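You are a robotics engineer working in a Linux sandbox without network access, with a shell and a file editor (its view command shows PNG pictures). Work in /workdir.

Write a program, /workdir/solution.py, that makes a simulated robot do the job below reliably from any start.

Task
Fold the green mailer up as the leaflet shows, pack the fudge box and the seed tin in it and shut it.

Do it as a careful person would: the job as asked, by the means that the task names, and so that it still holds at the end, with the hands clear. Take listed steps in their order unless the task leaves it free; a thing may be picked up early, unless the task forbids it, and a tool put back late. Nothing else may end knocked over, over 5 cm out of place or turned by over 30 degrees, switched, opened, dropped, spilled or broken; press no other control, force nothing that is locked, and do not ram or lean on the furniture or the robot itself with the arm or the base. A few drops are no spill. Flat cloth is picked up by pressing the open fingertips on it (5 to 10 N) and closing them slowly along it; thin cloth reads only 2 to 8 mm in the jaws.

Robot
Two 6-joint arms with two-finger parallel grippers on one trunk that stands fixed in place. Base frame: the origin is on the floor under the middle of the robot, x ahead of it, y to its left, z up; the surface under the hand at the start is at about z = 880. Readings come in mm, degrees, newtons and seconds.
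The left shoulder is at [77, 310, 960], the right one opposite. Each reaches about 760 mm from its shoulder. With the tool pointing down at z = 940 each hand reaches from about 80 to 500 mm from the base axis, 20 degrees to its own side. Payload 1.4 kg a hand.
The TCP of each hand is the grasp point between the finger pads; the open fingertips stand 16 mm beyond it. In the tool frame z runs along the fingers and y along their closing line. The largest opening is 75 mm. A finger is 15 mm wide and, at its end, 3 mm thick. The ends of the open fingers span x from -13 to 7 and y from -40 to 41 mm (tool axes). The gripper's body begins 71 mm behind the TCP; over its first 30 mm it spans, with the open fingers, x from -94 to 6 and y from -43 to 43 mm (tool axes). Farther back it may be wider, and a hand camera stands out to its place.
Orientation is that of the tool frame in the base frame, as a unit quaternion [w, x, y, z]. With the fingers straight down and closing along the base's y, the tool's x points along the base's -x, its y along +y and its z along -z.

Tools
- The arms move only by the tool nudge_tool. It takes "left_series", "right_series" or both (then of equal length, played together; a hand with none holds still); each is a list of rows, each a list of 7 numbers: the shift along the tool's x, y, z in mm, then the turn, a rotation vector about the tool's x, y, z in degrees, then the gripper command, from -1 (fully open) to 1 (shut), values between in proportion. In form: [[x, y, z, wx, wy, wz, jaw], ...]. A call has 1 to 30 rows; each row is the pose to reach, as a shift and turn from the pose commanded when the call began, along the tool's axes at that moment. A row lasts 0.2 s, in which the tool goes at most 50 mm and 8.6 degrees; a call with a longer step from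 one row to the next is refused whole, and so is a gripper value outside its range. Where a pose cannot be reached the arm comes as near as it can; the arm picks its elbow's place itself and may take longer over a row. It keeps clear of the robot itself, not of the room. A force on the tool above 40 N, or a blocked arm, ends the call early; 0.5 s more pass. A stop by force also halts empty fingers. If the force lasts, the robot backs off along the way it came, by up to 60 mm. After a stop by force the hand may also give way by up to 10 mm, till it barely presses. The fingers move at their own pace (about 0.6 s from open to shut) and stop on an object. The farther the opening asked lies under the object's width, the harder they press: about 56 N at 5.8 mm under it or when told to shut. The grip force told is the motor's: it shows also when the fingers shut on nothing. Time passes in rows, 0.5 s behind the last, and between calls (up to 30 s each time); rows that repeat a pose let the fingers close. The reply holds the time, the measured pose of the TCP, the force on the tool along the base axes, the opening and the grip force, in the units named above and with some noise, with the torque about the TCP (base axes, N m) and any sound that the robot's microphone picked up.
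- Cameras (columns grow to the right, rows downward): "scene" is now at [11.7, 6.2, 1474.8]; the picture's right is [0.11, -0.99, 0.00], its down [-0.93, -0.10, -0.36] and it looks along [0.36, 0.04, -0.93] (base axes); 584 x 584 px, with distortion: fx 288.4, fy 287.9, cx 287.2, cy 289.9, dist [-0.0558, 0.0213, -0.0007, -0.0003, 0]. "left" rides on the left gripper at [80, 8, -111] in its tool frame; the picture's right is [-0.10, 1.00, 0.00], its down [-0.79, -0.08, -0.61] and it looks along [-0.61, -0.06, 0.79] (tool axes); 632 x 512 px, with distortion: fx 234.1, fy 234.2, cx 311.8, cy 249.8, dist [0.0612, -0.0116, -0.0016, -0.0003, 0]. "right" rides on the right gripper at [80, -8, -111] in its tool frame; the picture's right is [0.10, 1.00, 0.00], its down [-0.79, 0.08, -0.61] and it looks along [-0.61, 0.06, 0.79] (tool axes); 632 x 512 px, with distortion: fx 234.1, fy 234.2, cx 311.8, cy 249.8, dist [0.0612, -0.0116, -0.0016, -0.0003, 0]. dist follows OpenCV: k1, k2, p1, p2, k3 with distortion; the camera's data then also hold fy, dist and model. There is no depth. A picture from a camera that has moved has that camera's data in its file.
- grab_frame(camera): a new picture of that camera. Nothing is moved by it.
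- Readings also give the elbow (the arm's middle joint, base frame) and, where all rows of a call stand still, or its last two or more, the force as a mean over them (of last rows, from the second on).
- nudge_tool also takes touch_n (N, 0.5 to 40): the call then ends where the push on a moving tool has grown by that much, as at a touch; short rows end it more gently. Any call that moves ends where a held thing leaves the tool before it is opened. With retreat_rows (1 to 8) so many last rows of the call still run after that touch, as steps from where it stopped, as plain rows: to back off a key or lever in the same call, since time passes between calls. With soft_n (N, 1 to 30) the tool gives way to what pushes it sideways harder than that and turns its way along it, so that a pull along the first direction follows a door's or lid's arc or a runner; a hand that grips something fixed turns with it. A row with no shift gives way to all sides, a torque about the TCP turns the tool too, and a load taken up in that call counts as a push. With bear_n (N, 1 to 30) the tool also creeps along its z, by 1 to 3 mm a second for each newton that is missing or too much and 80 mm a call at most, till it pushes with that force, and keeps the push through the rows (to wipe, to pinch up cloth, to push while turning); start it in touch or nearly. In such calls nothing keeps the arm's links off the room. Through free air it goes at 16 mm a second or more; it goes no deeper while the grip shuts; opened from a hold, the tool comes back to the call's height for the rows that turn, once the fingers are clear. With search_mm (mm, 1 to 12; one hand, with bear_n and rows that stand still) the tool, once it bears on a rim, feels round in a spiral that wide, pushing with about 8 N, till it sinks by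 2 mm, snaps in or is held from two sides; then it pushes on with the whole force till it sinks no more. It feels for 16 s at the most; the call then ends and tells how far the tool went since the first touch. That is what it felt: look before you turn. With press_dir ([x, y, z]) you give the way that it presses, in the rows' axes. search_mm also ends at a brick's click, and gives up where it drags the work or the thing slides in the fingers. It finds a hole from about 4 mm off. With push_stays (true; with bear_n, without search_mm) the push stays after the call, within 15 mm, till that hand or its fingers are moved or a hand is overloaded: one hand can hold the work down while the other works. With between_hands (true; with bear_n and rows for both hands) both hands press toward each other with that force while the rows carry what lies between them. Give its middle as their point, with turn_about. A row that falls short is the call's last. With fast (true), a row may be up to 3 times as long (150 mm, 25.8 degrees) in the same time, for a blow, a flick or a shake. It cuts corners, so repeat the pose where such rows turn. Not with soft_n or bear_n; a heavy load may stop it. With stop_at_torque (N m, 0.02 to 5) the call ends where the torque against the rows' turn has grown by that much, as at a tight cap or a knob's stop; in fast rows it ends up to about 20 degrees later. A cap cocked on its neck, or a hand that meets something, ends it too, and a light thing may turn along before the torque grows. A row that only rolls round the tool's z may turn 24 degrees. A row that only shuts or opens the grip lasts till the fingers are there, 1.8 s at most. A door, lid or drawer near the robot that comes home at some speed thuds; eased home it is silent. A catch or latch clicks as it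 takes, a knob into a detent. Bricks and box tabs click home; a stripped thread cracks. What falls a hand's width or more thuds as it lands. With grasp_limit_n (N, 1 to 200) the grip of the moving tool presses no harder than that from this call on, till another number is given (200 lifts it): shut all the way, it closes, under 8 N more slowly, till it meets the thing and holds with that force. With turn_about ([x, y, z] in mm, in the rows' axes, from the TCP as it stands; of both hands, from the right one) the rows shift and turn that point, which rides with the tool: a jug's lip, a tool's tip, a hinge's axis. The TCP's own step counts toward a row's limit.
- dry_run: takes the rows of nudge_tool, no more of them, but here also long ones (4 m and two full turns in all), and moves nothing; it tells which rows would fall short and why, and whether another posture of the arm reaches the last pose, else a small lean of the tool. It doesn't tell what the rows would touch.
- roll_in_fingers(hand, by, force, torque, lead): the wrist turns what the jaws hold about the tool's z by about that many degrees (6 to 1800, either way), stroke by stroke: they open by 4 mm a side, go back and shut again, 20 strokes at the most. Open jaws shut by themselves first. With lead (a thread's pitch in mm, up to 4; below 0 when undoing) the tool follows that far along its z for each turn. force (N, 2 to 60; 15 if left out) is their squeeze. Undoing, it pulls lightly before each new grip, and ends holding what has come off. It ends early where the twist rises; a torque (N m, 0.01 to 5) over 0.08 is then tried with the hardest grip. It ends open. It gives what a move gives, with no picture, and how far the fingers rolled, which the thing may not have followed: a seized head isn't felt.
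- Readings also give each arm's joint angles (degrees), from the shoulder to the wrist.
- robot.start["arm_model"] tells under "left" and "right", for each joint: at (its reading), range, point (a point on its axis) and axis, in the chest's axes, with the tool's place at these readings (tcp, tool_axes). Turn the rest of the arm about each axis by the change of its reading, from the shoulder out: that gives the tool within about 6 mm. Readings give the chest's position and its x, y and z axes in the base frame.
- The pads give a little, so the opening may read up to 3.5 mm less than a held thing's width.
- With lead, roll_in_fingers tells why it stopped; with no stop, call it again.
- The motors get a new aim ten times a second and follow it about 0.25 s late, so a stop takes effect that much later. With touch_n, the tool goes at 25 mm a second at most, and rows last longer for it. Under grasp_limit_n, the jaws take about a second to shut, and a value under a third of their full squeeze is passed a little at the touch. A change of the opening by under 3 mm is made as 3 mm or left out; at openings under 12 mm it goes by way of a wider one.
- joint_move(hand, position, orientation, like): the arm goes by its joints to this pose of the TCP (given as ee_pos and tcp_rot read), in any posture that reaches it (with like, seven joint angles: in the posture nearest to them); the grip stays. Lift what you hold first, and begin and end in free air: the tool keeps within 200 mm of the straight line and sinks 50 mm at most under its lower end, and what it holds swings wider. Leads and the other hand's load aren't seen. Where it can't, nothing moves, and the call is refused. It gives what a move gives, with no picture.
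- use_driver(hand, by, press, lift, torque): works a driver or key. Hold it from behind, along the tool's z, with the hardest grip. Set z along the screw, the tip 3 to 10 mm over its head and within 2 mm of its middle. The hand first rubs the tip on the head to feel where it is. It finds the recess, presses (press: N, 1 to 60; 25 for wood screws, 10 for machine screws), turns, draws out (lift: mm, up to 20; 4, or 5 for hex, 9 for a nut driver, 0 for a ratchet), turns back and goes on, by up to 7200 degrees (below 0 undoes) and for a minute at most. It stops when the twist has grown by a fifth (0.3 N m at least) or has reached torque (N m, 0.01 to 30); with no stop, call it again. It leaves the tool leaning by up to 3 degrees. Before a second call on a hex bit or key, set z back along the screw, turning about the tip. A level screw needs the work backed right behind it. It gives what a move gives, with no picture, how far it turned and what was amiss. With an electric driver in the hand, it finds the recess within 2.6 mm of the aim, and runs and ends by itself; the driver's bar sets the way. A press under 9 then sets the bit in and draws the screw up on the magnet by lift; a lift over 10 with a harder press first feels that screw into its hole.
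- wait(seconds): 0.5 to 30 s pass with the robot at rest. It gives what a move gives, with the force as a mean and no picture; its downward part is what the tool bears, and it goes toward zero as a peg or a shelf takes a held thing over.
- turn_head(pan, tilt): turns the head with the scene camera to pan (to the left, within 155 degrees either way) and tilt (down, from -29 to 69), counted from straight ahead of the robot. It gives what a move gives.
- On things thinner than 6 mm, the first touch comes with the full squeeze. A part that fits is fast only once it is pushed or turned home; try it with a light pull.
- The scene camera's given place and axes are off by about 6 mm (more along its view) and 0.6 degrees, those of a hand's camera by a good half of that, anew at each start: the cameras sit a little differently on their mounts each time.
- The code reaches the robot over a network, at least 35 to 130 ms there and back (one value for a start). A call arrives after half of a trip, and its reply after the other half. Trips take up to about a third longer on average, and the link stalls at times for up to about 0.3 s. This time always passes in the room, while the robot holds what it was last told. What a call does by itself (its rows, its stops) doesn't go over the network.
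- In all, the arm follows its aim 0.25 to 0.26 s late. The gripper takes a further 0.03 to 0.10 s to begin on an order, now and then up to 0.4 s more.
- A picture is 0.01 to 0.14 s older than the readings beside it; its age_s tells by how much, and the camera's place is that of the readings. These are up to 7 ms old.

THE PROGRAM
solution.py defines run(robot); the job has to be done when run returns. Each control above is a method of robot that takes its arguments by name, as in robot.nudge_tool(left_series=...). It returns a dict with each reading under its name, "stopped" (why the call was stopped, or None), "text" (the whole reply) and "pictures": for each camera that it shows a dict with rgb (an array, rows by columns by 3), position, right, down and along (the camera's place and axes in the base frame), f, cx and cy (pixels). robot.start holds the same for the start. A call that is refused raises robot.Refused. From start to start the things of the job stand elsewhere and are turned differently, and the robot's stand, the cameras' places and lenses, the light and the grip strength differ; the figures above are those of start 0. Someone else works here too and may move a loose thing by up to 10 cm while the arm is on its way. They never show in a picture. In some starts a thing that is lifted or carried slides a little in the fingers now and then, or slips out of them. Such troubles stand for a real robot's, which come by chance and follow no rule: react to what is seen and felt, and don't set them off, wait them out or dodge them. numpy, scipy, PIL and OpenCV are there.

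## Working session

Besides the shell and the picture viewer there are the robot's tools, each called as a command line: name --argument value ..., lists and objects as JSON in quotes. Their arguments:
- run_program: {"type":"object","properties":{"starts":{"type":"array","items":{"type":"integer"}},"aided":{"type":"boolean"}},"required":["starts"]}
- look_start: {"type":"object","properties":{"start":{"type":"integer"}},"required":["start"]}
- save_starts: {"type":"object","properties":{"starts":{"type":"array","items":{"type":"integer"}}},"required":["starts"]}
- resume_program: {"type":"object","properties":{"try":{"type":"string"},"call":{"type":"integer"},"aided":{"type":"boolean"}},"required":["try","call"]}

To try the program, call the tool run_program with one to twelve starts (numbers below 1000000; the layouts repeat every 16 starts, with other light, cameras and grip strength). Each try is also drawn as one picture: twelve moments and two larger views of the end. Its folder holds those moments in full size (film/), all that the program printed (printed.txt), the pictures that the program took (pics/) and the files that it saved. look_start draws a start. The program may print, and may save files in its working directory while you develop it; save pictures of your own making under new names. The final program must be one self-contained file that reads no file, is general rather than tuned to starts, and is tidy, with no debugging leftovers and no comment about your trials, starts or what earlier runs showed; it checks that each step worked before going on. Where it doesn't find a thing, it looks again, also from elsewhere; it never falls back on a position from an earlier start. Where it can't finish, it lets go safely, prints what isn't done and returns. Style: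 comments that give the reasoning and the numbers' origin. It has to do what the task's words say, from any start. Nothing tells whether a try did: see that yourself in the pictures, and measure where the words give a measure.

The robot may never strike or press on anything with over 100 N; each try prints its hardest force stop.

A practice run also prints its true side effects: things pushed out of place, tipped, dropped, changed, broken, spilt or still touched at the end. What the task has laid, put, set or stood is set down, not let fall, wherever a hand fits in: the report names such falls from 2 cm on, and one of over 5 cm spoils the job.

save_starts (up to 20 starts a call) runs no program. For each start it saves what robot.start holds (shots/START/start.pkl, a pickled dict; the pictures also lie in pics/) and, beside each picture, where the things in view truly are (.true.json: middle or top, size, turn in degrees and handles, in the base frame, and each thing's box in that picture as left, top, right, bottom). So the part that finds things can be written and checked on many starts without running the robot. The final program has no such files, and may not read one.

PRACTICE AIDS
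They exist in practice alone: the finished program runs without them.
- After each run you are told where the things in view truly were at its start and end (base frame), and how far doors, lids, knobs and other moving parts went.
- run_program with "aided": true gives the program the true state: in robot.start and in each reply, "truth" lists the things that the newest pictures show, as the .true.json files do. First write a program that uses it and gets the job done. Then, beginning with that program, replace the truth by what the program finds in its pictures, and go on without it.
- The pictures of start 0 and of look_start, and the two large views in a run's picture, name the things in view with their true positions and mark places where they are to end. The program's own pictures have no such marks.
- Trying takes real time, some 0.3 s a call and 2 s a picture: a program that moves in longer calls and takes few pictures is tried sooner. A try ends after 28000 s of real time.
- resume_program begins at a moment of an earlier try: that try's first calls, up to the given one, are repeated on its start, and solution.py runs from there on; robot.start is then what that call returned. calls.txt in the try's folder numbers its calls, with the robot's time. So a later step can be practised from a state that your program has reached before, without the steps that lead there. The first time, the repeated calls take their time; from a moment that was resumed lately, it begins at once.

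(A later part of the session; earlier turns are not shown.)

```bash
cd /workdir/dev; cat mk.py; cat kin.py; cat clear.py; cat mot.py
```

```text
import sys, pickle, os
script = sys.argv[1]; st = None
if len(sys.argv) > 2:
    f = f'/workdir/runs/{sys.argv[2]}/state.pkl'; n = int(sys.argv[3])
    st = pickle.load(open(f, 'rb')).get(n) if os.path.exists(f) else None
    if st is None: print('no saved state'); st = dict(n=n)
src = f'STATE = {st!r}\n' + ''.join(open(f).read() for f in ['kin.py', 'clear.py', 'mot.py', 'vis.py', 'setup.py', 'lab.py', 'geo.py', 'steps.py', script])
open('../solution.py', 'w').write(src); compile(src, 's', 'exec')
import numpy as np
from scipy.spatial.transform import Rotation as Rot

def unit(v):
    v = np.asarray(v, float)
    return v / np.linalg.norm(v)

def rotv(axis, deg):
    return Rot.from_rotvec(unit(axis) * np.radians(deg)).as_matrix()

def pose(R, p):
    T = np.eye(4); T[:3, :3] = R; T[:3, 3] = p
    return T

def inv(T):
    return pose(T[:3, :3].T, -T[:3, :3].T @ T[:3, 3])

def quat2R(q):
    return Rot.from_quat([q[1], q[2], q[3], q[0]]).as_matrix()

def R2quat(R):
    q = Rot.from_matrix(R).as_quat()
    return [float(q[3]), float(q[0]), float(q[1]), float(q[2])]

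def rvec(R):
    return np.degrees(Rot.from_matrix(R).as_rotvec())

SIDE = {'left': 1, 'right': -1}
LO = np.array([-148, -88, 2, -88, 2, -118.]); HI = np.array([173, 118, 175, 88, 178, 118.])

def fk(hand, q, links=False):
    s = SIDE[hand]
    pts = np.array([[60, 300*s, 919.1], [80, 300*s, 960], [80, 300*s, 1224], [325, 300*s, 1284], [399, 300*s, 1284], [434.3, 300*s, 1284]])
    axs = np.array([[0, 0, -s], [0, 1, 0], [0, 1, 0], [0, 1, 0], [0, 0, s], [-s, 0, 0]], float)
    q0 = [0, 0, 90, 0, 90, 0]
    T = np.eye(4); P = []; A = []
    for p, a, v, v0 in zip(pts, axs, q, q0):
        P.append(T[:3, :3] @ p + T[:3, 3]); A.append(T[:3, :3] @ a)
        R = rotv(a, v - v0)
        T = T @ pose(R, p - R @ p)
    T = T @ pose(np.array([[0, 0, 1], [0, 1, 0], [-1, 0, 0.]]), [565.3, 300*s, 1240])
    return (T, np.array(P), np.array(A)) if links else T

def ik(hand, T):
    """joint angles (6) and the margin to the nearest limit in degrees (negative: out of reach)"""
    s = SIDE[hand]
    x, z, p = T[:3, 0], T[:3, 2], T[:3, 3]
    w = p - 44 * x - 166.3 * z - [60, 300 * s, 960]
    az = np.arctan2(w[1], w[0])
    e = np.array([np.cos(az), np.sin(az), 0]); n = np.array([-e[1], e[0], 0]); k = np.array([0, 0, 1.])
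    pitch = np.arctan2(-z[2], z @ e)
    yaw = np.arcsin(np.clip(z @ n, -1, 1))
    r = np.hypot(w[0], w[1]) - 20 - 74 * np.cos(pitch); h = w[2] + 74 * np.sin(pitch)
    L1, L2 = 264., np.hypot(245, 60); D = np.hypot(r, h)
    c = (D * D - L1 * L1 - L2 * L2) / (2 * L1 * L2)
    bend = np.arccos(np.clip(c, -1, 1))
    q2 = np.arctan2(r, h) - np.arctan2(L2 * np.sin(bend), L1 + L2 * np.cos(bend))
    q3 = bend + np.arctan2(60, 245)
    q4 = pitch - (q2 + q3 - np.pi / 2)
    d = e * np.cos(pitch) - k * np.sin(pitch)
    x0 = np.cross(n, d); y0 = np.cross(z, x0)
    roll = np.arctan2(x @ y0, x @ x0)
    q = np.degrees([-s * az, q2, q3, q4, np.pi / 2 + s * yaw, -s * roll])
    q[3] = (q[3] + 180) % 360 - 180
    m = min((q - LO).min(), (HI - q).min(), (L1 + L2 - D) / 1.5)
    return q, m

def hull(h, T):
    """spheres (centres, radii) that cover a hand with shut fingers, its camera, wrist and forearm"""
    s = SIDE[h]
    own = [(0, 0, 12, 6), (-4, 0, -4, 11), (-10, 0, -22, 16), (-17, 0, -42, 23), (87, 8 * s, -121, 22), (45, 0, -135, 12),
           (-44, 0, -105, 32), (-44, 0, -135, 32), (-44, 0, -166, 35)] + [(x, y, -76, 17) for x in (-78, -44, -10) for y in (-28, 0, 28)]
    own = np.array(own, float); P = fk(h, ik(h, T)[0], True)[1]
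    arm = [P[4], P[3]] + [P[3] + (P[2] - P[3]) * t for t in (.2, .4, .6)]
    return np.vstack([own[:, :3] @ T[:3, :3].T + T[:3, 3], arm]), np.concatenate([own[:, 3], [35] * 5])

def gap_between(A, B):
    (a, r), (c, t) = hull('left', A), hull('right', B)
    d = np.linalg.norm(a[:, None] - c, axis=2) - r[:, None] - t
    return d.min(), np.unravel_index(d.argmin(), d.shape)

def gap_to_plate(h, T):
    a, r = hull(h, T)
    d = np.linalg.norm(np.maximum(np.abs(a - [32, 0, 883]) - [113, 420, 10], 0), axis=1) - r
    return d.min(), d.argmin()

import time, pickle, builtins
def print(*a):
    with open('log.txt', 'a') as f: builtins.print(*a, file=f)
np.set_printoptions(precision=1, suppress=True, linewidth=220)

def dT(x):
    return pose(Rot.from_rotvec(np.radians(x[3:])).as_matrix(), x[:3])

def tool(zdir, xhint):
    z = unit(zdir); x = unit(np.asarray(xhint, float) - z * (z @ xhint))
    return np.array([x, np.cross(z, x), z]).T

def between(A, B, t):
    return pose(A[:3, :3] @ Rot.from_rotvec(np.radians(rvec(A[:3, :3].T @ B[:3, :3])) * t).as_matrix(), A[:3, 3] + t * (B[:3, 3] - A[:3, 3]))

CAL0 = {'left': ([0.05,0.86,-0.06,0.03,0.29,2.86],[0.73,1.75,0.45,-0.27,0.38,0.19],[2.26,2.52,-1.53,0.28,-0.88,0]),
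        'right': ([-0.64,1.09,-0.48,-1.06,-2.32,-1.17],[-3.04,-0.22,2.9,-0.26,-0.16,0],[-4.31,-2.61,-2.11,-0.46,-0.96,-0.02])}

class Bot:
    def __init__(s, robot, cal=CAL0):
        s.robot = robot; s.r = robot.start; s.cal = cal; s.n = 0; s.t0 = time.time(); s.ang = {}; s.loud = False; s.truth = {}
        s.cmd = {h: s.reading(h) for h in SIDE}
        s.jaw = {h: 1 - 2 * min(s.r[h + '_width'], 75) / 75 for h in SIDE}
        s.note(s.r); s.mem = {}; s.states = {}; s.recs = {}
        if STATE:
            s.n = STATE['n']
            if 'cmd' in STATE: s.cmd = {h: np.array(T) for h, T in STATE['cmd'].items()}; s.jaw = dict(STATE['jaw']); s.mem = STATE['mem']; s.ang = {**STATE.get('ang', {}), **s.ang}
    def keep(s):
        s.states[s.n] = dict(n=s.n, cmd={h: T.tolist() for h, T in s.cmd.items()}, jaw={h: float(j) for h, j in s.jaw.items()}, mem=eval(repr(s.mem)), ang=dict(s.ang))
        s.recs[s.n] = {k: v for k, v in s.r.items() if k not in ('pictures', 'text', 'arm_model')}
        pickle.dump(s.recs, open('recs.pkl', 'wb'))
        pickle.dump(s.states, open('state.pkl', 'wb'))
    def reading(s, h):
        return pose(quat2R(s.r[h + '_tcp_rot']), s.r[h + '_ee_pos'])
    def base(s, h):
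        B = pose(np.eye(3), [60, 300 * SIDE[h], 920])
        return B @ dT(s.cal[h][2]) @ inv(B)
    def true(s, h, Tr):
        return s.base(h) @ fk(h, ik(h, Tr)[0] + s.cal[h][0])
    def told(s, h, T):
        q, m = ik(h, inv(s.base(h)) @ T)
        if m < -1: raise ValueError(f'out of reach {h} {q} {m}')
        return fk(h, q - s.cal[h][0])
    def aim(s, h): return s.true(h, s.cmd[h])
    def at(s, h): return s.true(h, s.reading(h))
    def note(s, r):
        s.fresh = {}
        for t in r.get('truth', []):
            s.truth[t['name']] = t
            if 'now' in t: s.ang[t['name'][13:]] = s.fresh[t['name'][13:]] = t['now']
    def call(s, name, **k):
        r = getattr(s.robot, name)(**k); s.n += 1; s.note(r)
        if 'left_ee_pos' in r: s.r = r
        s.keep()
        return r
    def snap(s, *cams):
        return [s.call('grab_frame', camera=c)['pictures'][c] for c in cams]
    def rows(s, series, **opt):
        n = len(next(iter(series.values())))
        now = lambda h, i: series[h][i][0] if h in series else s.cmd[h]
        s.gaps = (min(gap_between(now('left', i), now('right', i))[0] for i in range(n)), min(gap_to_plate(h, T)[0] for h in series for T, _ in series[h]),
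                  min(ik(h, T)[1] for h in series for T, _ in series[h]))
        if s.gaps[0] < 50 or s.gaps[1] < 50 or s.gaps[2] < 5: print('   gaps arm/plate/joint', np.round(s.gaps))
        if 'green mailer' in s.truth:
            for h, ser in series.items():
                hit = sweep(h, [s.true(h, T) for T, _ in ser], [37.5 * (1 - j) for _, j in ser], mailer(s), {NAMES[k]: a for k, a in s.ang.items() if k in NAMES})
                hit = {k: v for k, v in hit.items() if s.loud or not k.startswith('finger')}
                if hit: print('   near', h[0], len(ser), ' '.join(f'{k}:{d}@{i}' for k, (d, i) in hit.items()))
        for i in range(0, n, 30):
            k = {}
            for h, ser in series.items():
                A = inv(s.cmd[h]); k[h + '_series'] = [[*map(float, (A @ T)[:3, 3]), *map(float, rvec((A @ T)[:3, :3])), float(j)] for T, j in ser[i:i + 30]]
            r = s.call('nudge_tool', **k, **opt)
            extra = [l for l in r['text'].split('\n') if not l.startswith(('t:', 'left_', 'right_', 'chest', 'head')) and 'joints allow' not in l]
            if extra: print('   >>', extra)
            for h, ser in series.items():
                s.cmd[h], s.jaw[h] = ser[i:i + 30][-1]
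                if r['stopped']: s.cmd[h] = s.reading(h)
                elif h + ' hand out of reach' in r['text']: s.cmd[h] = s.reading(h)
            s.keep()
            if r['stopped']: return r['stopped']
    def go(s, step=20, turn=7, hold=0, **kw):
        """kw: left=[waypoints], right=[...]; a waypoint is a true pose or (pose, jaw)."""
        paths = {h: kw.pop(h) for h in list(kw) if h in SIDE}
        series = {}
        for h, way in paths.items():
            A, j = s.aim(h), s.jaw[h]; ser = []
            for w in way:
                B, j = w if isinstance(w, tuple) else (w, j)
                n = int(max(1, np.ceil(np.linalg.norm(B[:3, 3] - A[:3, 3]) / step), np.ceil(np.linalg.norm(rvec(A[:3, :3].T @ B[:3, :3])) / turn)))
                ser += [(s.told(h, between(A, B, (i + 1) / n)), j) for i in range(n)]; A = B
            series[h] = ser
        n = max(map(len, series.values())) + hold
        for h in series: series[h] += [series[h][-1]] * (n - len(series[h]))
        return s.rows(series, **kw)
    def say(s, label, M=np.eye(4), hands=SIDE, y=0.):
        Mi = inv(M); out = ''
        for h in hands:
            tip = lambda T: (Mi @ T @ [0, y, 16, 1])[:3]
            out += f" {h[0]}:{tip(s.at(h))} d{tip(s.aim(h)) - tip(s.at(h))} F{(Mi[:3, :3] @ s.r[h + '_force']).round().astype(int)} w{s.r[h + '_width']}"
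        m = s.truth.get('green mailer', {})
        short = lambda n: ''.join(w[0] for w in n.split()).upper()
        print(f"[{s.n} {s.r['t']}] {label}{out} M{[int(x) for x in m.get('centre', [])]} {m.get('yaw')} {m.get('tilt')} " + ' '.join(f"{short(n)}={a:.1f}" for n, a in sorted(s.fresh.items()) if abs(a) > 0.25))

def tipped(R, p):
    return pose(R, np.asarray(p, float) - 16 * R[:, 2])
```

```bash
cd /workdir/dev; cat lab.py; cat geo.py; cat steps.py; cat off.py
```

```text
def mailer(b):
    m = b.truth['green mailer']
    return flat_pose(m['centre'][0], m['centre'][1], m['yaw'], 740.)
def sind(a): return np.sin(np.radians(a))
def cosd(a): return np.cos(np.radians(a))
def ftip(R, p, y=0., x=0.):
    """tool pose that puts the point (x, y, 16) of the tool at p"""
    return pose(R, np.asarray(p, float) - R @ [x, y, 16])
def where(b, h, M, y=0., x=0.):
    return (inv(M) @ b.at(h) @ [x, y, 16, 1])[:3]
KQ = np.array([330, 330, 190, 20, 13, 10.])
def loaded(h, T, F, p):
    """the pose to command so that the hand, at T, pushes with F (N) at the point p"""
    q = ik(h, T)[0]; _, P, A = fk(h, q, True)
    return fk(h, q + np.degrees(np.cross(A, (p - P) / 1000) @ F / KQ))
def J(w): return 1 - 2 * w / 75
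class Frame:
    def __init__(s, M): s.M = M
    def __call__(s, h, p, z, x, y=0., F=None, w=None):
        T = s.M @ ftip(tool(z, np.array(x, float)), p, y)
        if F is not None: T = loaded(h, T, s.M[:3, :3] @ F, apply(s.M, p))
        return T if w is None else (T, J(w))
U, V, Z = np.eye(3)
def about(p, axis, deg):
    R = rotv(axis, deg); p = np.asarray(p, float)
    return pose(R, p - R @ p)
def push(h, T, F):
    return loaded(h, T, np.asarray(F, float), apply(T, [0, 0, 12]))
def orient(lu, lv, az):
    """tool pointing along (tan lu, tan lv, -1), its x towards the azimuth az (0: +u, 90: +v) before the lean"""
    z = unit([np.tan(np.radians(lu)), np.tan(np.radians(lv)), -1]); ax = np.cross(-Z, z)
    R = rotv(ax, np.degrees(np.arccos(-z[2]))) if np.linalg.norm(ax) > 1e-9 else np.eye(3)
    return R @ tool(-Z, np.array([cosd(az), sind(az), 0]))
def P(h, M, p, o, F=None, y=0., w=None):
    T = M @ ftip(orient(*o), p, y)
    if F is not None: T = loaded(h, T, M[:3, :3] @ F, apply(M, p))
    return T if w is None else (T, J(w))
def back(T, d, up=0): return pose(np.eye(3), [0, 0, up]) @ T @ pose(np.eye(3), [0, 0, -d])
OTHER = {'left': 'right', 'right': 'left'}
class Side:
    """poses of one hand at the box M, written with a = distance outward on that hand's own side"""
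    def __init__(s, h, M): s.h, s.M = h, M
    def __call__(s, p, o, F=None, y=0., w=None):
        R = orient(*o) if isinstance(o, tuple) else o
        T = ftip(R, [-p[0], p[1], p[2]], y); flip = np.diag([-SIDE[s.h], 1., 1])
        if s.h == 'right': T = np.diag([-1., 1, 1, 1]) @ T @ np.diag([1., -1, 1, 1])
        T = s.M @ T
        if F is not None: T = loaded(s.h, T, s.M[:3, :3] @ flip @ F, apply(s.M, flip @ p))
        return T if w is None else (T, J(w))
def hand_points(h, T, w=0.):
    """spheres for a hand with opening w: (name, centre, radius)"""
    s = SIDE[h]; L = []
    for sy in (-1, 1):
        for z, xs, t in ((14.5, (4, -5), 1.5), (0, (3, -10), 3), (-20, (1, -19), 5), (-40, (-2, -15, -28), 8), (-58, (-5, -22, -38), 11)):
            L += [('finger', (x, sy * (w / 2 + t), z), t) for x in xs]
    Y = max(43, w / 2 + 25)
    L += [('rack', (x, y, -77), 13) for x in np.linspace(-81, -7, 5) for y in np.linspace(-Y + 13, Y - 13, 5)]
    L += [('body', (-44, 0, z), 31) for z in (-105, -125, -145)] + [('camera', (87, 8 * s, -121), 22)] + [('mount', (x, 0, -135), 10) for x in (0, 20, 40, 60)]
    P = fk(h, ik(h, T)[0], True)[1]
    return [n for n, _, _ in L] + ['wrist', 'wrist4'] + ['fore'] * 4, np.vstack([apply(T, [p for _, p, _ in L]), P[4], P[3]] + [P[3] + (P[2] - P[3]) * t for t in (.2, .4, .6, .8)]), np.array([r for _, _, r in L] + [45, 70, 38, 38, 38, 38])
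from scipy.spatial import cKDTree
def panel_cloud(step=4):
    out = {}
    for p, (_, _, _, poly, _) in PANELS.items():
        poly = np.array(poly, np.float32); lo, hi = poly.min(0), poly.max(0)
        g = [(x, y, 1.45) for x in np.linspace(lo[0], hi[0], int((hi[0] - lo[0]) / step) + 2) for y in np.linspace(lo[1], hi[1], int((hi[1] - lo[1]) / step) + 2) if cv2.pointPolygonTest(poly, (float(x), float(y)), True) > -0.5]
        out[p] = np.array(g)
    return out
CLOUD = panel_cloud()
def arm_pts(h, T):
    q = ik(h, T)[0]; s = SIDE[h]; az = np.radians(-s * q[0]); e = np.array([np.cos(az), np.sin(az), 0])
    P4 = T[:3, 3] - 44 * T[:3, 0] - 166.3 * T[:3, 2]; pitch = q[1] + q[2] + q[3] - 90
    P3 = P4 - 74 * (e * cosd(pitch) - Z * sind(pitch)); P2 = np.array([60, 300 * s, 960]) + e * (20 + 264 * sind(q[1])) + Z * 264 * cosd(q[1])
    return np.array([P4, P3] + [P3 + (P2 - P3) * t for t in (.2, .4, .6, .8)])
_own = {}
def own(h, w):
    if (h, w) not in _own:
        T = pose(DOWN, [350, 300 * SIDE[h], 900]); n, X, r = hand_points(h, T, w); _own[h, w] = (np.array(n), apply(inv(T), X[:-6]), r)
    return _own[h, w]

NAMES = {'front wall': 'front', 'back wall': 'back', 'lid': 'lid', 'tuck flap': 'flap'}
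for w, c in (('left', 'L'), ('right', 'R')):
    NAMES.update({f'{w} front ear': 'front ear ' + c, f'{w} back ear': 'back ear ' + c, f'{w} outer wall': 'outer ' + c, f'{w} wall top': 'top ' + c, f'{w} inner wall': 'inner ' + c, f'{w} lid wing': 'wing ' + c})
def sweep(h, Ts, ws, M, ang, lim=4):
    F = frames(ang); pts = np.vstack([apply(F[k], CLOUD[k]) for k in F]); lab = [k for k in F for _ in CLOUD[k]]; tree = cKDTree(pts); out = {}
    for i, (T, w) in enumerate(zip(Ts, ws)):
        n, X, r = own(h, float(round(w / 5) * 5)); X = apply(inv(M), np.vstack([apply(T, X), arm_pts(h, T)])); d, k = tree.query(X); d = d - r - 1
        for a in np.nonzero(d < lim)[0]:
            key = n[a] + '/' + lab[k[a]]
            if d[a] < out.get(key, (99,))[0]: out[key] = (int(d[a]), i)
        for a in np.nonzero((X[:, 2] - r < lim) & (n != 'finger'))[0]: out[n[a] + '/table'] = (int(X[a, 2] - r[a]), i)
    return out

PINCH = (20, 6, 180)
def pinch(b, h, M, other={}):
    H = Side(h, M)
    swing(b, **{h: (H([92, -73, 85], PINCH), J(40))}, **other)
    b.go(**{h: [H([72, -68, 28], PINCH), H([72, -68, 28], PINCH, w=0)]}, step=25, hold=2); b.say('pinched', M, [h])
def ear_pose(H, sg, th, r=47, off=7, F=0.):
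    d = np.array([cosd(th), -sg * sind(th), 0]); n = np.array([sind(th), sg * cosd(th), 0]); k = (-15, 15, 45, 75, 105, 135)
    o = (50, 10, -105) if sg < 0 else (np.interp(th, k, (40, 45, 50, 45, 33, 24)), np.interp(th, k, (-5, 5, 25, 45, 47, 47)), -60)
    return H(np.array([105, sg * 68.5, 31]) + r * d + off * n, o, -F * n)
def ears(b, h, M, holds=(3, 3)):
    H = Side(h, M); E = lambda *a, **k: ear_pose(H, *a, **k)
    for sg, hold in zip((1, -1), holds):
        swing(b, **{h: (E(sg, -18, 95), 1)})
        b.go(**{h: [E(sg, -18)] + [E(sg, t, F=1) for t in range(0, 141, 20)]}, step=30, turn=8); b.say('ear', M, [h])
        b.call('wait', seconds=hold)
        b.go(**{h: [E(sg, t) for t in (120, 100, 80, 60)] + [H([190, sg * 15, 45], (50, 20, -80))]}, step=30, turn=8); b.say('released', M, [h])
def side(b, h, M):
    H = Side(h, M); o = OTHER[h]; K = Side(o, M)
    def one(c, lam, F=(0, 0), w=0.): return H([c[0], -15, c[1]], rotv(V, -lam) @ orient(0, 12, -90), [F[0], 0, F[1]], w=w)
    def jaws(I, O, F):
        I, O = np.array(I, float), np.array(O, float)
        return one((I + O) / 2, np.degrees(np.arctan2(I[1] - O[1], O[0] - I[0])), F, np.linalg.norm(I - O))
    A = b.at(o); A[2, 3] += 1
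    b.go(**{h: [one((270, 35), 55), one((265, 6), 55)], o: [M @ about([108 * SIDE[h], 0, 0], V, 7 * SIDE[h]) @ inv(M) @ A]}, step=30); b.say('rolled', M)
    b.go(**{h: [one((226, 6), 55)]})
    arc = lambda t, r=112: (108.4 + r * cosd(t) + 4 * sind(t), 1.5 + r * sind(t) - 4 * cosd(t))
    b.go(**{o: [loaded(o, A, [0, 0, -8], A[:3, 3])], h: [one(arc(t), 55 - max(t - 60, 0) / 4, (-sind(t), cosd(t))) for t in (12, 25, 40, 55, 70, 85, 98)]}, step=30); b.say('side up', M, [h])
    for I, O, F in (((73, 100), (118, 56), (-1.5, -1)), ((60, 76), (111, 43), (0, -2)), ((60, 60), (111, 33), (0, -2)), ((63, 45), (110, 25), (0, -2)), ((80, 26), (110, 19), (0, -1))):
        stop = b.go(**{h: [jaws(I, O, F)]}, step=12); b.say(f'roll {I}', M, [h])
        if b.ang.get(h + ' inner wall', 0) - b.ang.get(h + ' wall top', 0) > 50: b.snap(h); return
    b.snap(h)
    b.go(**{h: [one((105, 20), 0, w=11)]}, step=8, hold=1); b.say('closed', M, [h])
    b.go(**{h: [one((105, 20), 0, w=0)]}, hold=2); b.say('squeezed', M, [h]); b.snap(h)
    b.go(**{h: [one((100, 20), 0, w=40), one((100, 90), 0, w=40)]}, hold=1); b.say('off', M, [h]); b.snap(h)
# offline helpers: same code as the robot's, printing to the terminal
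STATE = None
for f in ['kin.py', 'clear.py', 'mot.py', 'vis.py', 'setup.py', 'lab.py', 'geo.py']: exec(open('/workdir/dev/' + f).read())
print = builtins.print
def chk(h, Ts, other=None):
    q = np.array([ik(h, T)[0] for T in Ts]); m = min(ik(h, T)[1] for T in Ts)
    low = min((hull(h, T)[0][2:, 2] - hull(h, T)[1][2:]).min() for T in Ts) - 740
    pl = min(gap_to_plate(h, T)[0] for T in Ts)
    g = None if other is None else min(gap_between(*((T, other) if h == 'left' else (other, T)))[0] for T in Ts)
    return m, low, pl, g, np.abs(np.diff(q, axis=0)).max() if len(q) > 1 else 0
def load(run, n=None):
    R = pickle.load(open(f'/workdir/runs/{run}/recs.pkl', 'rb')); return R if n is None else R[n]
class Fake:
    cal = CAL0; base = Bot.base; true = Bot.true; told = Bot.told
def at(r, h): return Fake().true(h, pose(quat2R(r[h + '_tcp_rot']), r[h + '_ee_pos']))
def panel_dist(poly, X):
    poly = np.array(poly, np.float32)
    d = np.array([max(0, -cv2.pointPolygonTest(poly, (float(x), float(y)), True)) for x, y, _ in X])
    return np.hypot(d, X[:, 2] - 1.45) - 1.45
def touches(h, T, M, ang, w=0., lim=8, skip=()):
    names, X, r = hand_points(h, T, w); out = {}
    for p, F in frames(ang).items():
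        d = panel_dist(PANELS[p][3], apply(inv(M @ F), X)) - r
        for n, x in zip(names, d):
            if x < lim and (n, p) not in skip: out[n + '/' + p] = min(out.get(n + '/' + p, 99), int(round(x)))
    for n, x in zip(names, X[:, 2] - r - 740):
        if x < lim and n != 'finger': out[n + '/table'] = min(out.get(n + '/table', 99), int(x))
    return out
class Stage:
    def __init__(s, p, ang, free=(), w=0., y=0., other=None, cond=None):
        s.p, s.w, s.y, s.other, s.cond = np.array(p, float), w, y, other, cond; F = frames(ang)
        s.all = cKDTree(np.vstack([apply(F[k], CLOUD[k]) for k in F])); s.rest = cKDTree(np.vstack([apply(F[k], CLOUD[k]) for k in F if k not in free]))
    def parts(s, h, R, M):
        T = M @ ftip(R, s.p, s.y); m = ik(h, T)[1]
        if m < 0: return dict(joint=2 * m - 50)
        n, X, r = own(h, s.w); A = arm_pts(h, T); X = np.vstack([apply(T, X), A]); Xm = apply(inv(M), X); f = n == 'finger'
        d = np.minimum(s.all.query(Xm[~f])[0] - 1.5, Xm[~f, 2]) - r[~f]; k = d.argmin()
        out = {'joint': 1.5 * m, n[~f][k]: d[k], 'finger': (s.rest.query(Xm[f])[0] - r[f]).min() + 6}
        rr = np.minimum(r, 35)
        out['plate'] = (np.linalg.norm(np.maximum(np.abs(X - [32, 0, 883]) - [113, 420, 10], 0), axis=1) - rr).min() - 45
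        if s.other is not None:
            o = 'left' if h == 'right' else 'right'; key = M.tobytes()
            if getattr(s, 'key', None) != key: s.key = key; To = M @ s.other; _, Xo, ro = own(o, 0.); s.Xo = np.vstack([apply(To, Xo), arm_pts(o, To)]); s.ro = np.minimum(ro, 35)
            out['arm'] = (np.linalg.norm(X[:, None] - s.Xo, axis=2) - rr[:, None] - s.ro).min() - 45
        if s.cond: out['cond'] = s.cond(R)
        return out
def score(h, R, stages, Ms, floor=-99):
    best = 99
    for M in Ms:
        for s in stages:
            best = min(best, min(s.parts(h, R, M).values()))
            if best < floor: return best
    return best
def search(h, stages, Ms, lus=range(-70, 71, 10), lvs=range(-70, 71, 10), azs=range(-180, 180, 15), top=6):
    res = []; floor = -30
    for lu in lus:
        for lv in lvs:
            for az in azs:
                sc = score(h, orient(lu, lv, az), stages, Ms, floor)
                if sc >= floor: res.append((int(round(sc)), lu, lv, az)); floor = max(floor, sc - 8)
    res.sort(reverse=True)
    for r in res[:top]:
        worst = {}
        for M in Ms:
            for i, s in enumerate(stages):
                for k, v in s.parts(h, orient(*r[1:]), M).items():
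                    if v < worst.get(k, (99,))[0]: worst[k] = (int(v), i)
        print(r, ' '.join(f'{k}:{v[0]}@{v[1]}' for k, v in worst.items() if v[0] < r[0] + 12))
    return res
MS = [flat_pose(355, 110, -90, 740), flat_pose(355, 160, -90, 740)]
def chain(h, stages, Ms, lus, lvs, azs, cost=0.03, maxstep=45):
    """best orientation per stage, with limited turns between stages"""
    G = [(a, b, c) for a in lus for b in lvs for c in azs]; Rs = np.array([orient(*g) for g in G])
    S = [np.array([score(h, R, [s], Ms, -5) for R in Rs]) for s in stages]
    keep = [np.nonzero(x > -5)[0] for x in S]; val = np.minimum(S[0][keep[0]], 30); trav = np.zeros(len(val)); back = []
    for i in range(1, len(stages)):
        A, B = Rs[keep[i - 1]], Rs[keep[i]]; ang = np.degrees(np.arccos(np.clip((np.einsum('aij,bij->ab', A, B) - 1) / 2, -1, 1)))
        v = np.minimum(val[:, None], S[i][keep[i]][None]); t = trav[:, None] + ang; tot = np.where(ang <= maxstep, v - cost * t, -999)
        k = tot.argmax(0); r = np.arange(len(k)); val = np.where(tot[k, r] > -900, v[k, r], -999); trav = t[k, r]; back.append(k)
    j = (val - cost * trav).argmax(); path = [j]
    for k in back[::-1]: path.append(k[path[-1]])
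    for i, j in enumerate(path[::-1]): print(i, G[keep[i][j]], int(S[i][keep[i][j]]), min(stages[i].parts(h, Rs[keep[i][j]], Ms[0]).items(), key=lambda kv: kv[1])[0])
MS = [flat_pose(385, 100, -90, 740), flat_pose(385, 150, -90, 740)]
```

```bash
cd /workdir/dev; cat vis.py; cat setup.py; for i in 19 20 21 22; do echo "--- e$i"; cat e$i.py; done
```

```text
import cv2
from scipy.ndimage import map_coordinates, gaussian_filter
from scipy.optimize import least_squares

CARD = 2.9

def make_panels():
    def both(half): return half + [(-u, v) for u, v in half[::-1]]
    P = {'base': (None, None, None, both([(108.4, -66.5), (108.4, 66.5)]), ()),
         'front': ('base', (0, -66.5), (-1, 0), both([(10.5, -131), (105, -131), (105, -66.5)]), (0, 4)),
         'back': ('base', (0, 66.5), (1, 0), both([(105, 66.5), (105, 131.5)]), ()),
         'lid': ('back', (0, 131.5), (1, 0), both([(97.3, 131.5), (97.3, 261.5)]), ()),
         'flap': ('lid', (0, 261.5), (1, 0), both([(91.7, 261.5), (91.7, 301), (86, 315), (71, 322)]), (0, 3, 6))}
    for side, s in (('L', -1), ('R', 1)):
        half = {'front ear': ('front', 105, [(105, -129.3), (143, -126.3), (167, -112.7), (167, -69.7), (105, -69.7)], (0, 1, 2, 3)),
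                'back ear': ('back', 105, [(105, 69.7), (167, 69.7), (167, 113), (143, 126.7), (105, 129.6)], (0, 1, 2, 3)),
                'outer': ('base', 108.4, [(108.4, -67.6), (173.4, -67.6), (173.4, 67.6), (108.4, 67.6)], (0, 2)),
                'top': ('outer ' + side, 173.4, [(173.4, -63.3), (180, -63.3), (180, 63.3), (173.4, 63.3)], ()),
                'inner': ('top ' + side, 180, [(180, -63), (243.2, -60.4), (243.2, 60.4), (180, 63)], (0, 1, 2)),
                'wing': ('lid', 97.3, [(97.3, 135.3), (112, 139.7), (125.2, 149.7), (136, 162.5), (152.5, 189.5), (152.5, 236.7), (97.3, 255.6)], (0, 1, 2, 3, 4, 5))}
        for name, (parent, u, outline, cut) in half.items():
            P[name + ' ' + side] = (parent, (s * u, 0), (0, -s), [(s * a, b) for a, b in outline], cut)
    return P
PANELS = make_panels()

def frames(angles):
    F = {}
    for name, (parent, pivot, axis, _, _) in PANELS.items():
        if parent is None: F[name] = np.eye(4); continue
        R = rotv([*axis, 0], angles.get(name, 0.)); p = np.array([*pivot, 0.])
        F[name] = F[parent] @ pose(R, p - R @ p)
    return F

def apply(T, X):
    return np.asarray(X, float) @ T[:3, :3].T + T[:3, 3]

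def flat_edges(step=5):
    """points on the flat blank's cut edges (top face), with their outward normals"""
    P, N = [], []
    lines = []
    for name, (_, _, _, poly, cut) in PANELS.items():
        poly = np.array(poly, float)
        lines += [(poly[i], poly[(i + 1) % len(poly)], poly.mean(0)) for i in cut]
    for su in (-1, 1):
        for sv in (-1, 1):
            lines += [(np.array([su * u, sv * 21.5]), np.array([su * u, sv * 49]), np.array([su * c, 0])) for u, c in ((99.4, 0), (104.4, 200))]
    for a, b, inner in lines:
        L = np.linalg.norm(b - a); n = np.array([b[1] - a[1], a[0] - b[0]]) / L; n *= np.sign(n @ (a - inner))
        for t in np.linspace(3, L - 3, max(2, int(L / step))):
            p = a + (b - a) * t / L
            if abs(p[0]) > 243 and 20 < abs(p[1]) < 50: continue
            P.append([*p, CARD / 2]); N.append([*n, 0])
    return np.array(P), np.array(N)
FLAT = flat_edges()

class View:
    def __init__(s, pic):
        s.rgb = pic['rgb']; s.pic = pic
        U, _, V = np.linalg.svd(np.array([pic['right'], pic['down'], pic['along']], float).T)
        s.told = pose(U @ V, pic['position']); s.T = s.told
        s.K = np.array([[pic['f'], 0, pic['cx']], [0, pic['fy'], pic['cy']], [0, 0, 1.]]); s.dist = np.array(pic['dist'], float)
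        f = s.rgb.astype(np.float32)
        s.green = gaussian_filter((f[..., 1] - f[..., 0]) / (f[..., 1] + f[..., 0] + 20), 0.6)
    def project(s, X, T=None):
        T = s.T if T is None else T
        c = (np.asarray(X, float) - T[:3, 3]) @ T[:3, :3]
        z = np.maximum(c[..., 2], 1e-3); x, y = c[..., 0] / z, c[..., 1] / z
        k1, k2, p1, p2, k3 = s.dist; r2 = np.minimum(x * x + y * y, 4)
        g = 1 + r2 * (k1 + r2 * (k2 + r2 * k3))
        return np.stack([s.K[0, 0] * (x * g + 2 * p1 * x * y + p2 * (r2 + 2 * x * x)) + s.K[0, 2],
                         s.K[1, 1] * (y * g + p1 * (r2 + 2 * y * y) + 2 * p2 * x * y) + s.K[1, 2]], -1)
    def sample(s, image, X, outside=0.):
        px = s.project(X).astype(np.float32)
        return cv2.remap(image, px[..., 0], px[..., 1], cv2.INTER_LINEAR, borderValue=outside)
    def edges(s, a, n, reach):
        """green-to-wood steps along the image normals n from the pixels a"""
        t = np.arange(-reach - 3, reach + 3.01, 0.5); q = a[:, None] + n[:, None] * t[None, :, None]
        v = map_coordinates(s.green, [q[..., 1], q[..., 0]], order=1, cval=np.nan)
        ok = (v[:, :-12] > 0.08) & (np.minimum(v[:, 12:], v[:, 9:-3]) < -0.045)
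        d = np.nan_to_num(np.where(ok, v[:, 4:-8] - v[:, 8:-4], 0)); t = t[6:-6]
        k = (d * (1 - 0.3 * np.abs(t) / reach)).argmax(1); r = np.arange(len(a))
        good = (d[r, k] > 0.05) & (k > 0) & (k < len(t) - 1); k = np.clip(k, 1, len(t) - 2)
        bend = d[r, k - 1] - 2 * d[r, k] + d[r, k + 1]
        off = t[k] + 0.5 * np.clip(0.5 * (d[r, k - 1] - d[r, k + 1]) / np.where(np.abs(bend) > 1e-9, bend, 1), -.5, .5)
        return a + n * off[:, None], good

def flat_pose(x, y, yaw, z):
    return pose(rotv([0, 0, 1], yaw), [x, y, z])

def yaw_of(T):
    return np.degrees(np.arctan2(T[1, 0], T[0, 0]))

def search_blank(view, z, centre, half, yaws, cell=4.):
    """best match of the flat blank's shape in the picture laid on the table: (score, pose)"""
    n = int((half + 360) / cell); g = np.arange(-n, n + 1) * cell
    X, Y = np.meshgrid(centre[0] + g, centre[1] + g)
    seen = view.sample(view.green, np.stack([X, Y, 0 * X + z], -1))
    seen = (seen > 0.08).astype(np.float32) - (seen < -0.06)
    m = int(360 / cell); best = (-1, None)
    for yaw in yaws:
        shape = np.zeros((2 * m + 1, 2 * m + 1), np.uint8); R = rotv([0, 0, 1], yaw)[:2, :2]
        for _, _, _, poly, _ in PANELS.values():
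            cv2.fillPoly(shape, [np.round((np.array(poly) @ R.T / cell + m) * 16).astype(np.int32)], 1, shift=4)
        mask = 2. * shape - cv2.dilate(shape, np.ones((15, 15)))
        score = cv2.matchTemplate(seen, mask.astype(np.float32), cv2.TM_CCORR) / np.abs(mask).sum()
        _, top, _, (i, j) = cv2.minMaxLoc(score)
        if top > best[0]: best = (top, flat_pose(centre[0] + g[i + m], centre[1] + g[j + m], yaw, z))
    return best

def match_flat(view, M, T, reach):
    X = apply(M, FLAT[0]); N = FLAT[1] @ M[:3, :3].T
    a = view.project(X, T); t = view.project(X + np.cross(N, [0, 0, 1]), T) - a
    n = np.stack([t[:, 1], -t[:, 0]], 1) / (np.linalg.norm(t, axis=1, keepdims=True) + 1e-9)
    n *= np.sign(((view.project(X + N, T) - a) * n).sum(1))[:, None]
    e, good = view.edges(a, n, reach)
    good &= (X - T[:3, 3]) @ T[:3, 2] > 30
    return FLAT[0][good], e[good], n[good]

def fit_camera(view, M, T, reaches=(14, 8, 4, 3)):
    """the camera's pose relative to the flat blank at M, beginning from T; also the matches"""
    x = np.zeros(6)
    for reach in reaches:
        P, e, n = match_flat(view, M, T @ dT(x), reach); X = apply(M, P)
        miss = lambda x: np.concatenate([((view.project(X, T @ dT(x)) - e) * n).sum(1), x / [15, 15, 15, 4, 4, 4]])
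        fit = least_squares(miss, x, loss='cauchy', f_scale=max(reach / 5, 0.5)); x = fit.x
    keep = np.abs(fit.fun[:-6]) < 1.2
    return T @ dT(x), (P[keep], e[keep], n[keep])

TIPS = np.array([[5, -40.25, 15], [5, 40.25, 15]])

def find_tips(views, mount):
    colour = np.mean([np.abs(v.rgb[..., 1].astype(np.float32) - v.rgb[..., 0]) for v in views], 0); out = []
    for a in views[0].project(TIPS, mount):
        x0, y0 = np.round(a).astype(int) - 16
        w = cv2.resize(colour[y0:y0 + 33, x0:x0 + 33], None, fx=4, fy=4, interpolation=cv2.INTER_LINEAR)
        _, lab = cv2.connectedComponents((w < 0.5 * (np.percentile(w, 5) + np.percentile(w, 70))).astype(np.uint8))
        ys, xs = np.nonzero(lab == np.bincount(lab[lab > 0]).argmax())
        out.append([x0 + (xs[ys < ys.min() + 8].mean() + .5) / 4 - .5, y0 + ys.min() / 4 - .5])
    return np.array(out)

def mount_of(hand):
    s = SIDE[hand]
    U, _, V = np.linalg.svd(np.array([[-0.0975 * s, -0.7873, -0.6088], [0.9952, -0.0768 * s, -0.06 * s], [0.0005 * s, -0.6118, 0.791]]))
    return pose(U @ V, [80.5, 7.7 * s, -111.3])

def arm_base(hand, x):
    B = pose(np.eye(3), [60, 300 * SIDE[hand], 920])
    return B @ dT(x) @ inv(B)

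CAL_PRIOR = np.array([1, 1.5, 1.5, 2, 2, 2] + [2, 2, 2, .35, .35, .35] + [3, 3, 3, .8, .8, .5])

def calibrate(shots, M, scene):
    """shots: hand -> [(view, joint angles, told mount)]"""
    obs = {}
    for h, lst in shots.items():
        obs[h] = []
        for view, q, mount in lst:
            _, found = search_blank(view, M[2, 3], M[:2, 3], 70, yaw_of(M) + np.arange(-8, 8.1, 2))
            T, match = fit_camera(view, M, M @ inv(found) @ view.T)
            print('   view', h, len(match[0]))
            if len(match[0]) > 40: obs[h].append((view, q, mount, match))
    tips = {h: find_tips([s[0] for s in lst], lst[0][2]) for h, lst in shots.items()}
    Ts, sm = fit_camera(scene, M, scene.told)
    def unpack(x):
        return {h: (x[18 * i:18 * i + 6], x[18 * i + 6:18 * i + 12], x[18 * i + 12:18 * i + 18]) for i, h in enumerate(SIDE)}, \
            flat_pose(M[0, 3] + x[42], M[1, 3] + x[43], yaw_of(M) + x[44], M[2, 3] + x[45]), scene.told @ dT(x[36:42])
    def miss(x):
        cal, Mx, Tscene = unpack(x)
        out = [x / np.concatenate([CAL_PRIOR, CAL_PRIOR, [4, 4, 6, .5, .5, .5], [50, 50, 10, 30]])]
        for h in SIDE:
            for view, q, mount, (P, e, n) in obs[h]:
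                T = arm_base(h, cal[h][2]) @ fk(h, q + cal[h][0]) @ mount @ dT(cal[h][1])
                out.append(((view.project(apply(Mx, P), T) - e) * n).sum(1) / 2.)
            view, _, mount = shots[h][0]
            out.append((view.project(TIPS, mount @ dT(cal[h][1])) - tips[h]).ravel() / 0.6)
        out.append(((scene.project(apply(Mx, sm[0]), Tscene) - sm[1]) * sm[2]).sum(1) / 1.5)
        return np.concatenate(out)
    fit = least_squares(miss, np.zeros(46))
    print('   calibration rms', 2 * np.sqrt(np.mean(fit.fun[46:] ** 2)))
    return unpack(fit.x)

DOWN = np.diag([-1., 1, -1])
VIEWS = [[4, 40, 100, 63, 65, 29], [-15, 54, 67, 64, 50, 63], [34, 10, 147, -20, 83, -22], [20, 51, 69, 78, 60, -85]]
MIRROR = np.diag([1., -1, 1, 1])

def mirrored(T):
    return MIRROR @ T @ MIRROR

def swing(b, **goals):
    """free-air move by the joints, both arms together"""
    q = {h: (ik(h, b.cmd[h])[0], ik(h, b.told(h, g[0] if isinstance(g, tuple) else g))[0]) for h, g in goals.items()}
    for n in range(2, 60):
        t = (1 - np.cos(np.pi * np.arange(n + 1) / n)) / 2; t = 0.6 * t + 0.4 * np.arange(n + 1) / n
        way = {h: [fk(h, a + (c - a) * u) for u in t] for h, (a, c) in q.items()}
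        if all(np.linalg.norm(B[:3, 3] - A[:3, 3]) < 75 and np.linalg.norm(rvec(A[:3, :3].T @ B[:3, :3])) < 20 for w in way.values() for A, B in zip(w, w[1:])): break
    jaw = {h: g[1] if isinstance(g, tuple) else b.jaw[h] for h, g in goals.items()}
    return b.rows({h: [(T, jaw[h]) for T in w[1:]] for h, w in way.items()}, fast=True)

PARK = {'left': pose(DOWN, [300, 480, 970]), 'right': pose(DOWN, [270, -380, 980])}

def look_flat(b, z=741.45):
    v = View(b.snap('scene')[0])
    sc, M = search_blank(v, z, [400, 150], 350, np.arange(-180, 180, 5), cell=8.)
    sc, M = search_blank(v, z, M[:2, 3], 30, yaw_of(M) + np.arange(-4, 4.1, 1), cell=3.)
    print('   blank', sc, M[:3, 3], yaw_of(M))
    return v, M

def setup(b, goal):
    b.cal = {h: (np.zeros(6),) * 3 for h in SIDE}
    swing(b, left=PARK['left'], right=PARK['right'])
    v, M = look_flat(b)
    if goal is not None:
        G = goal(M)
        grip = pose(np.array([[0, 1, 0], [-1, 0, 0], [0, 0, 1.]]) @ np.diag([1., -1, -1]), [0, 0, 17.5])
        up = lambda T, d: pose(np.eye(3), [0, 0, d]) @ T
        swing(b, left=up(M @ grip, 35))
        b.go(left=[up(M @ grip, -15)], step=5, touch_n=6); b.say('touch')
        dz = b.at('left')[2, 3] - (M @ grip)[2, 3] - 6
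        b.go(left=[up(M @ grip, dz), up(G @ grip, dz)], step=12, turn=4); b.say('dragged')
        b.go(left=[up(G @ grip, 10), up(G @ grip, 60)]); swing(b, left=PARK['left'])
        v, M = look_flat(b); print('   wanted', G[:3, 3], yaw_of(G))
    shots = {h: [] for h in SIDE}
    for q in VIEWS:
        T = pose(np.eye(3), [0, M[1, 3] * 0.6, 0]) @ fk('left', q); U = pose(np.eye(3), [0, M[1, 3] * 0.6, 0]) @ mirrored(fk('left', q))
        for k in range(30):
            if ik('right', U)[1] > 4: break
            U = pose(np.eye(3), [-5, -5, 0]) @ U
        swing(b, left=T, right=U); b.say('view')
        for h in SIDE:
            view = View(b.snap(h)[0]); shots[h].append((view, ik(h, view.told @ inv(mount_of(h)))[0], mount_of(h)))
    b.cal, M, b.scene = calibrate(shots, M, v)
    print('CAL', {h: [c.round(2).tolist() for c in b.cal[h]] for h in SIDE}, M[:3, 3].round(2).tolist(), round(yaw_of(M), 2), (inv(v.told) @ b.scene).round(5).tolist())
    return M
--- e19

def run(robot):
    b = Bot(robot); M = mailer(b); L = lambda *a, **k: P('left', M, *a, **k); R = lambda *a, **k: P('right', M, *a, **k)
    ol, oh = (55, 15, -45), (-30, 10, -105)
    def lid(a, l, u=-100, off=-7, F=0): return L(apply(frames({'back': a, 'lid': l})['lid'], [u, 205, off]), ol, F * np.array([0, -sind(a + l), cosd(a + l)]))
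    b.go(left=[lid(70, 5, -185), lid(35, 0, -185, -25), lid(35, 0, -110, -20)], step=30); b.say('under', M, ['left'])
    for a, l in ((55, 6), (80, 8), (100, 11), (120, 13), (130, 14), (138, 15)):
        b.go(left=[lid(a, l, F=1.5)], step=30); b.say(f'arc {a}', M, ['left'])
    b.snap('left'); b.call('wait', seconds=4); b.say('held', M)
    b.go(left=[lid(a, 5) for a in (120, 100, 80, 55)], step=20); b.say('back', M, ['left']); b.snap('left')
--- e20

def run(robot):
    b = Bot(robot); M = mailer(b); L = lambda *a, **k: P('left', M, *a, **k); R = lambda *a, **k: P('right', M, *a, **k)
    def ear(sg, th, r=45, off=7, F=0., z=32):
        d = np.array([-cosd(th), -sg * sind(th), 0]); n = np.array([-sind(th), sg * cosd(th), 0]); t = np.clip(th / 110, 0, 1)
        o = (50, 10, -110) if sg < 0 else (55 - 10 * t, 25 * t, -60 - 50 * t)
        return L(np.array([-105, sg * 70, z]) + r * d + off * n, o, -F * n)
    b.go(left=[L([-190, 146, 112], (55, 15, -45)), ear(1, -25, 85), ear(1, -25)], step=30); b.say('behind', M, ['left'])
    for th in (45, 90, 120, 145):
        b.go(left=[ear(1, t, F=1) for t in range(th - 30, th + 1, 15)], step=30); b.say(f'back ear {th}', M, ['left'])
    b.snap('left'); b.call('wait', seconds=1.5); b.say('held', M, ['left'])
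    b.go(left=[ear(1, t) for t in (130, 110, 90, 70, 50)], step=30); b.say('released', M, ['left'])
    b.go(left=[L([-190, 0, 40], (50, 10, -110)), ear(-1, -20, 90), ear(-1, -20)], step=30); b.say('in front', M, ['left'])
    for th in (45, 90, 120, 145):
        b.go(left=[ear(-1, t, F=1) for t in range(th - 30, th + 1, 15)], step=30); b.say(f'front ear {th}', M, ['left'])
    b.snap('left'); b.call('wait', seconds=1.5); b.say('held', M, ['left'])
    b.go(left=[ear(-1, t) for t in (130, 110, 90, 70, 50)] + [L([-190, -20, 80], (50, 10, -110))], step=30); b.say('released', M, ['left']); b.snap('left')
--- e21

def run(robot):
    b = Bot(robot); M = mailer(b); L = lambda *a, **k: P('left', M, *a, **k); R = lambda *a, **k: P('right', M, *a, **k)
    op = (0, 6, 0)
    b.go(right=[back(b.at('right'), 0, 100)], step=40)
    swing(b, right=(R([55, -72, 85], op), J(40)))
    b.go(right=[R([55, -68, 28], op), R([55, -68, 28], op, w=0)], step=25, hold=2); b.say('pinched', M, ['right'])
    M = flat_pose(400, 115, -90, 740.)
    def ear(sg, th, r=45, off=7, F=0., z=32):
        d = np.array([-cosd(th), -sg * sind(th), 0]); n = np.array([-sind(th), sg * cosd(th), 0])
        return L(np.array([-105, sg * 70, z]) + r * d + off * n, (50, 10, -110), -F * n)
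    b.go(right=[R([55, -68, 28], op), R([55, -68, 28], op, [0, 0, -6])], left=[L([-200, -40, 60], (50, 10, -110)), ear(-1, -15, 90)], step=20); b.say('moved', M)
    M = mailer(b)
    b.go(left=[ear(-1, -15)] + [ear(-1, t, F=1) for t in range(0, 151, 15)], step=30); b.say('front ear', M, ['left'])
    def jaws(I, O, F=None):
        I, O = np.array(I, float), np.array(O, float); w = np.linalg.norm(I - O); lam = np.degrees(np.arctan2(I[1] - O[1], O[0] - I[0]))
        return one((I + O) / 2, lam, F, w)
    def one(c, lam, F=None, w=0.):
        p = [-c[0], -20, c[1]]; T = M @ ftip(rotv(V, -lam) @ orient(0, 12, -90), p)
        if F is not None: T = loaded('left', T, M[:3, :3] @ [-F[0], 0, F[1]], apply(M, p))
        return T, J(w)
    b.go(left=[ear(-1, t) for t in (130, 110, 90, 70, 50)] + [L([-200, -20, 50], (50, 10, -110)), one((270, 30), 55), one((265, 6), 55)], step=30); b.say('released', M, ['left'])
    A = b.at('right'); A[2, 3] += 1
    b.go(right=[M @ about([108, 0, 0], V, 7) @ inv(M) @ A]); b.say('rolled', M, ['right'])
    b.go(left=[one((226, 6), 55)]); b.say('in', M, ['left'])
    arc = lambda t, r=112: (108.4 + r * cosd(t) + 4 * sind(t), 1.5 + r * sind(t) - 4 * cosd(t))
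    b.go(right=[loaded('right', A, [0, 0, -8], A[:3, 3])], left=[one(arc(12), 55)]); b.say('unrolled', M)
    for ts in ((25, 40), (55, 70), (85, 98)):
        b.go(left=[one(arc(t), 55 - max(t - 60, 0) / 4, (-sind(t), cosd(t))) for t in ts], step=30); b.say(f'side {ts}', M, ['left'])
    b.snap('left')
    for I, O, F in (((90, 110), (132, 66), (-1.5, 0)), ((73, 100), (118, 56), (-1.5, -1)), ((60, 76), (111, 43), (0, -2)), ((63, 45), (110, 25), (0, -2)), ((80, 26), (110, 19), (0, -1))):
        b.go(left=[jaws(I, O, F)], step=12); b.say(f'roll {I}', M, ['left'])
    b.snap('left')
    b.go(left=[one((105, 20), 0, None, 11)], step=8, hold=1); b.say('closed', M, ['left'])
    b.go(left=[one((105, 20), 0, None, 0)], hold=2); b.say('squeezed', M, ['left']); b.snap('left')
    b.go(left=[one((100, 20), 0, None, 40), one((100, 90), 0, None, 40)], hold=1); b.say('off', M, ['left']); b.snap('left')
--- e22

def run(robot):
    b = Bot(robot); M = mailer(b); L = lambda *a, **k: P('left', M, *a, **k); R = lambda *a, **k: P('right', M, *a, **k)
    def lid(a, l, u=-100, off=-7, F=0): return L(apply(frames({'back': a, 'lid': l})['lid'], [u, 205, off]), (55, 15, -45), F * np.array([0, -sind(a + l), cosd(a + l)]))
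    b.call('wait', seconds=12); b.say('held', M, [])
    b.go(left=[lid(a, 5) for a in (120, 100, 80, 60)] + [lid(60, 5, -190)], step=20); b.say('back', M, ['left'])
    b.go(right=[back(b.at('right'), 0, 100)], step=40)
    pinch(b, 'right', M)
    M = flat_pose(390, 115, -90, 740.); K = Side('right', M)
    b.go(right=[K([72, -68, 28], PINCH), K([72, -68, 28], PINCH, [0, 0, -6])], step=12); b.say('moved', M, ['right']); M = mailer(b)
    ears(b, 'left', M, (4, 1)); side(b, 'left', mailer(b))
```

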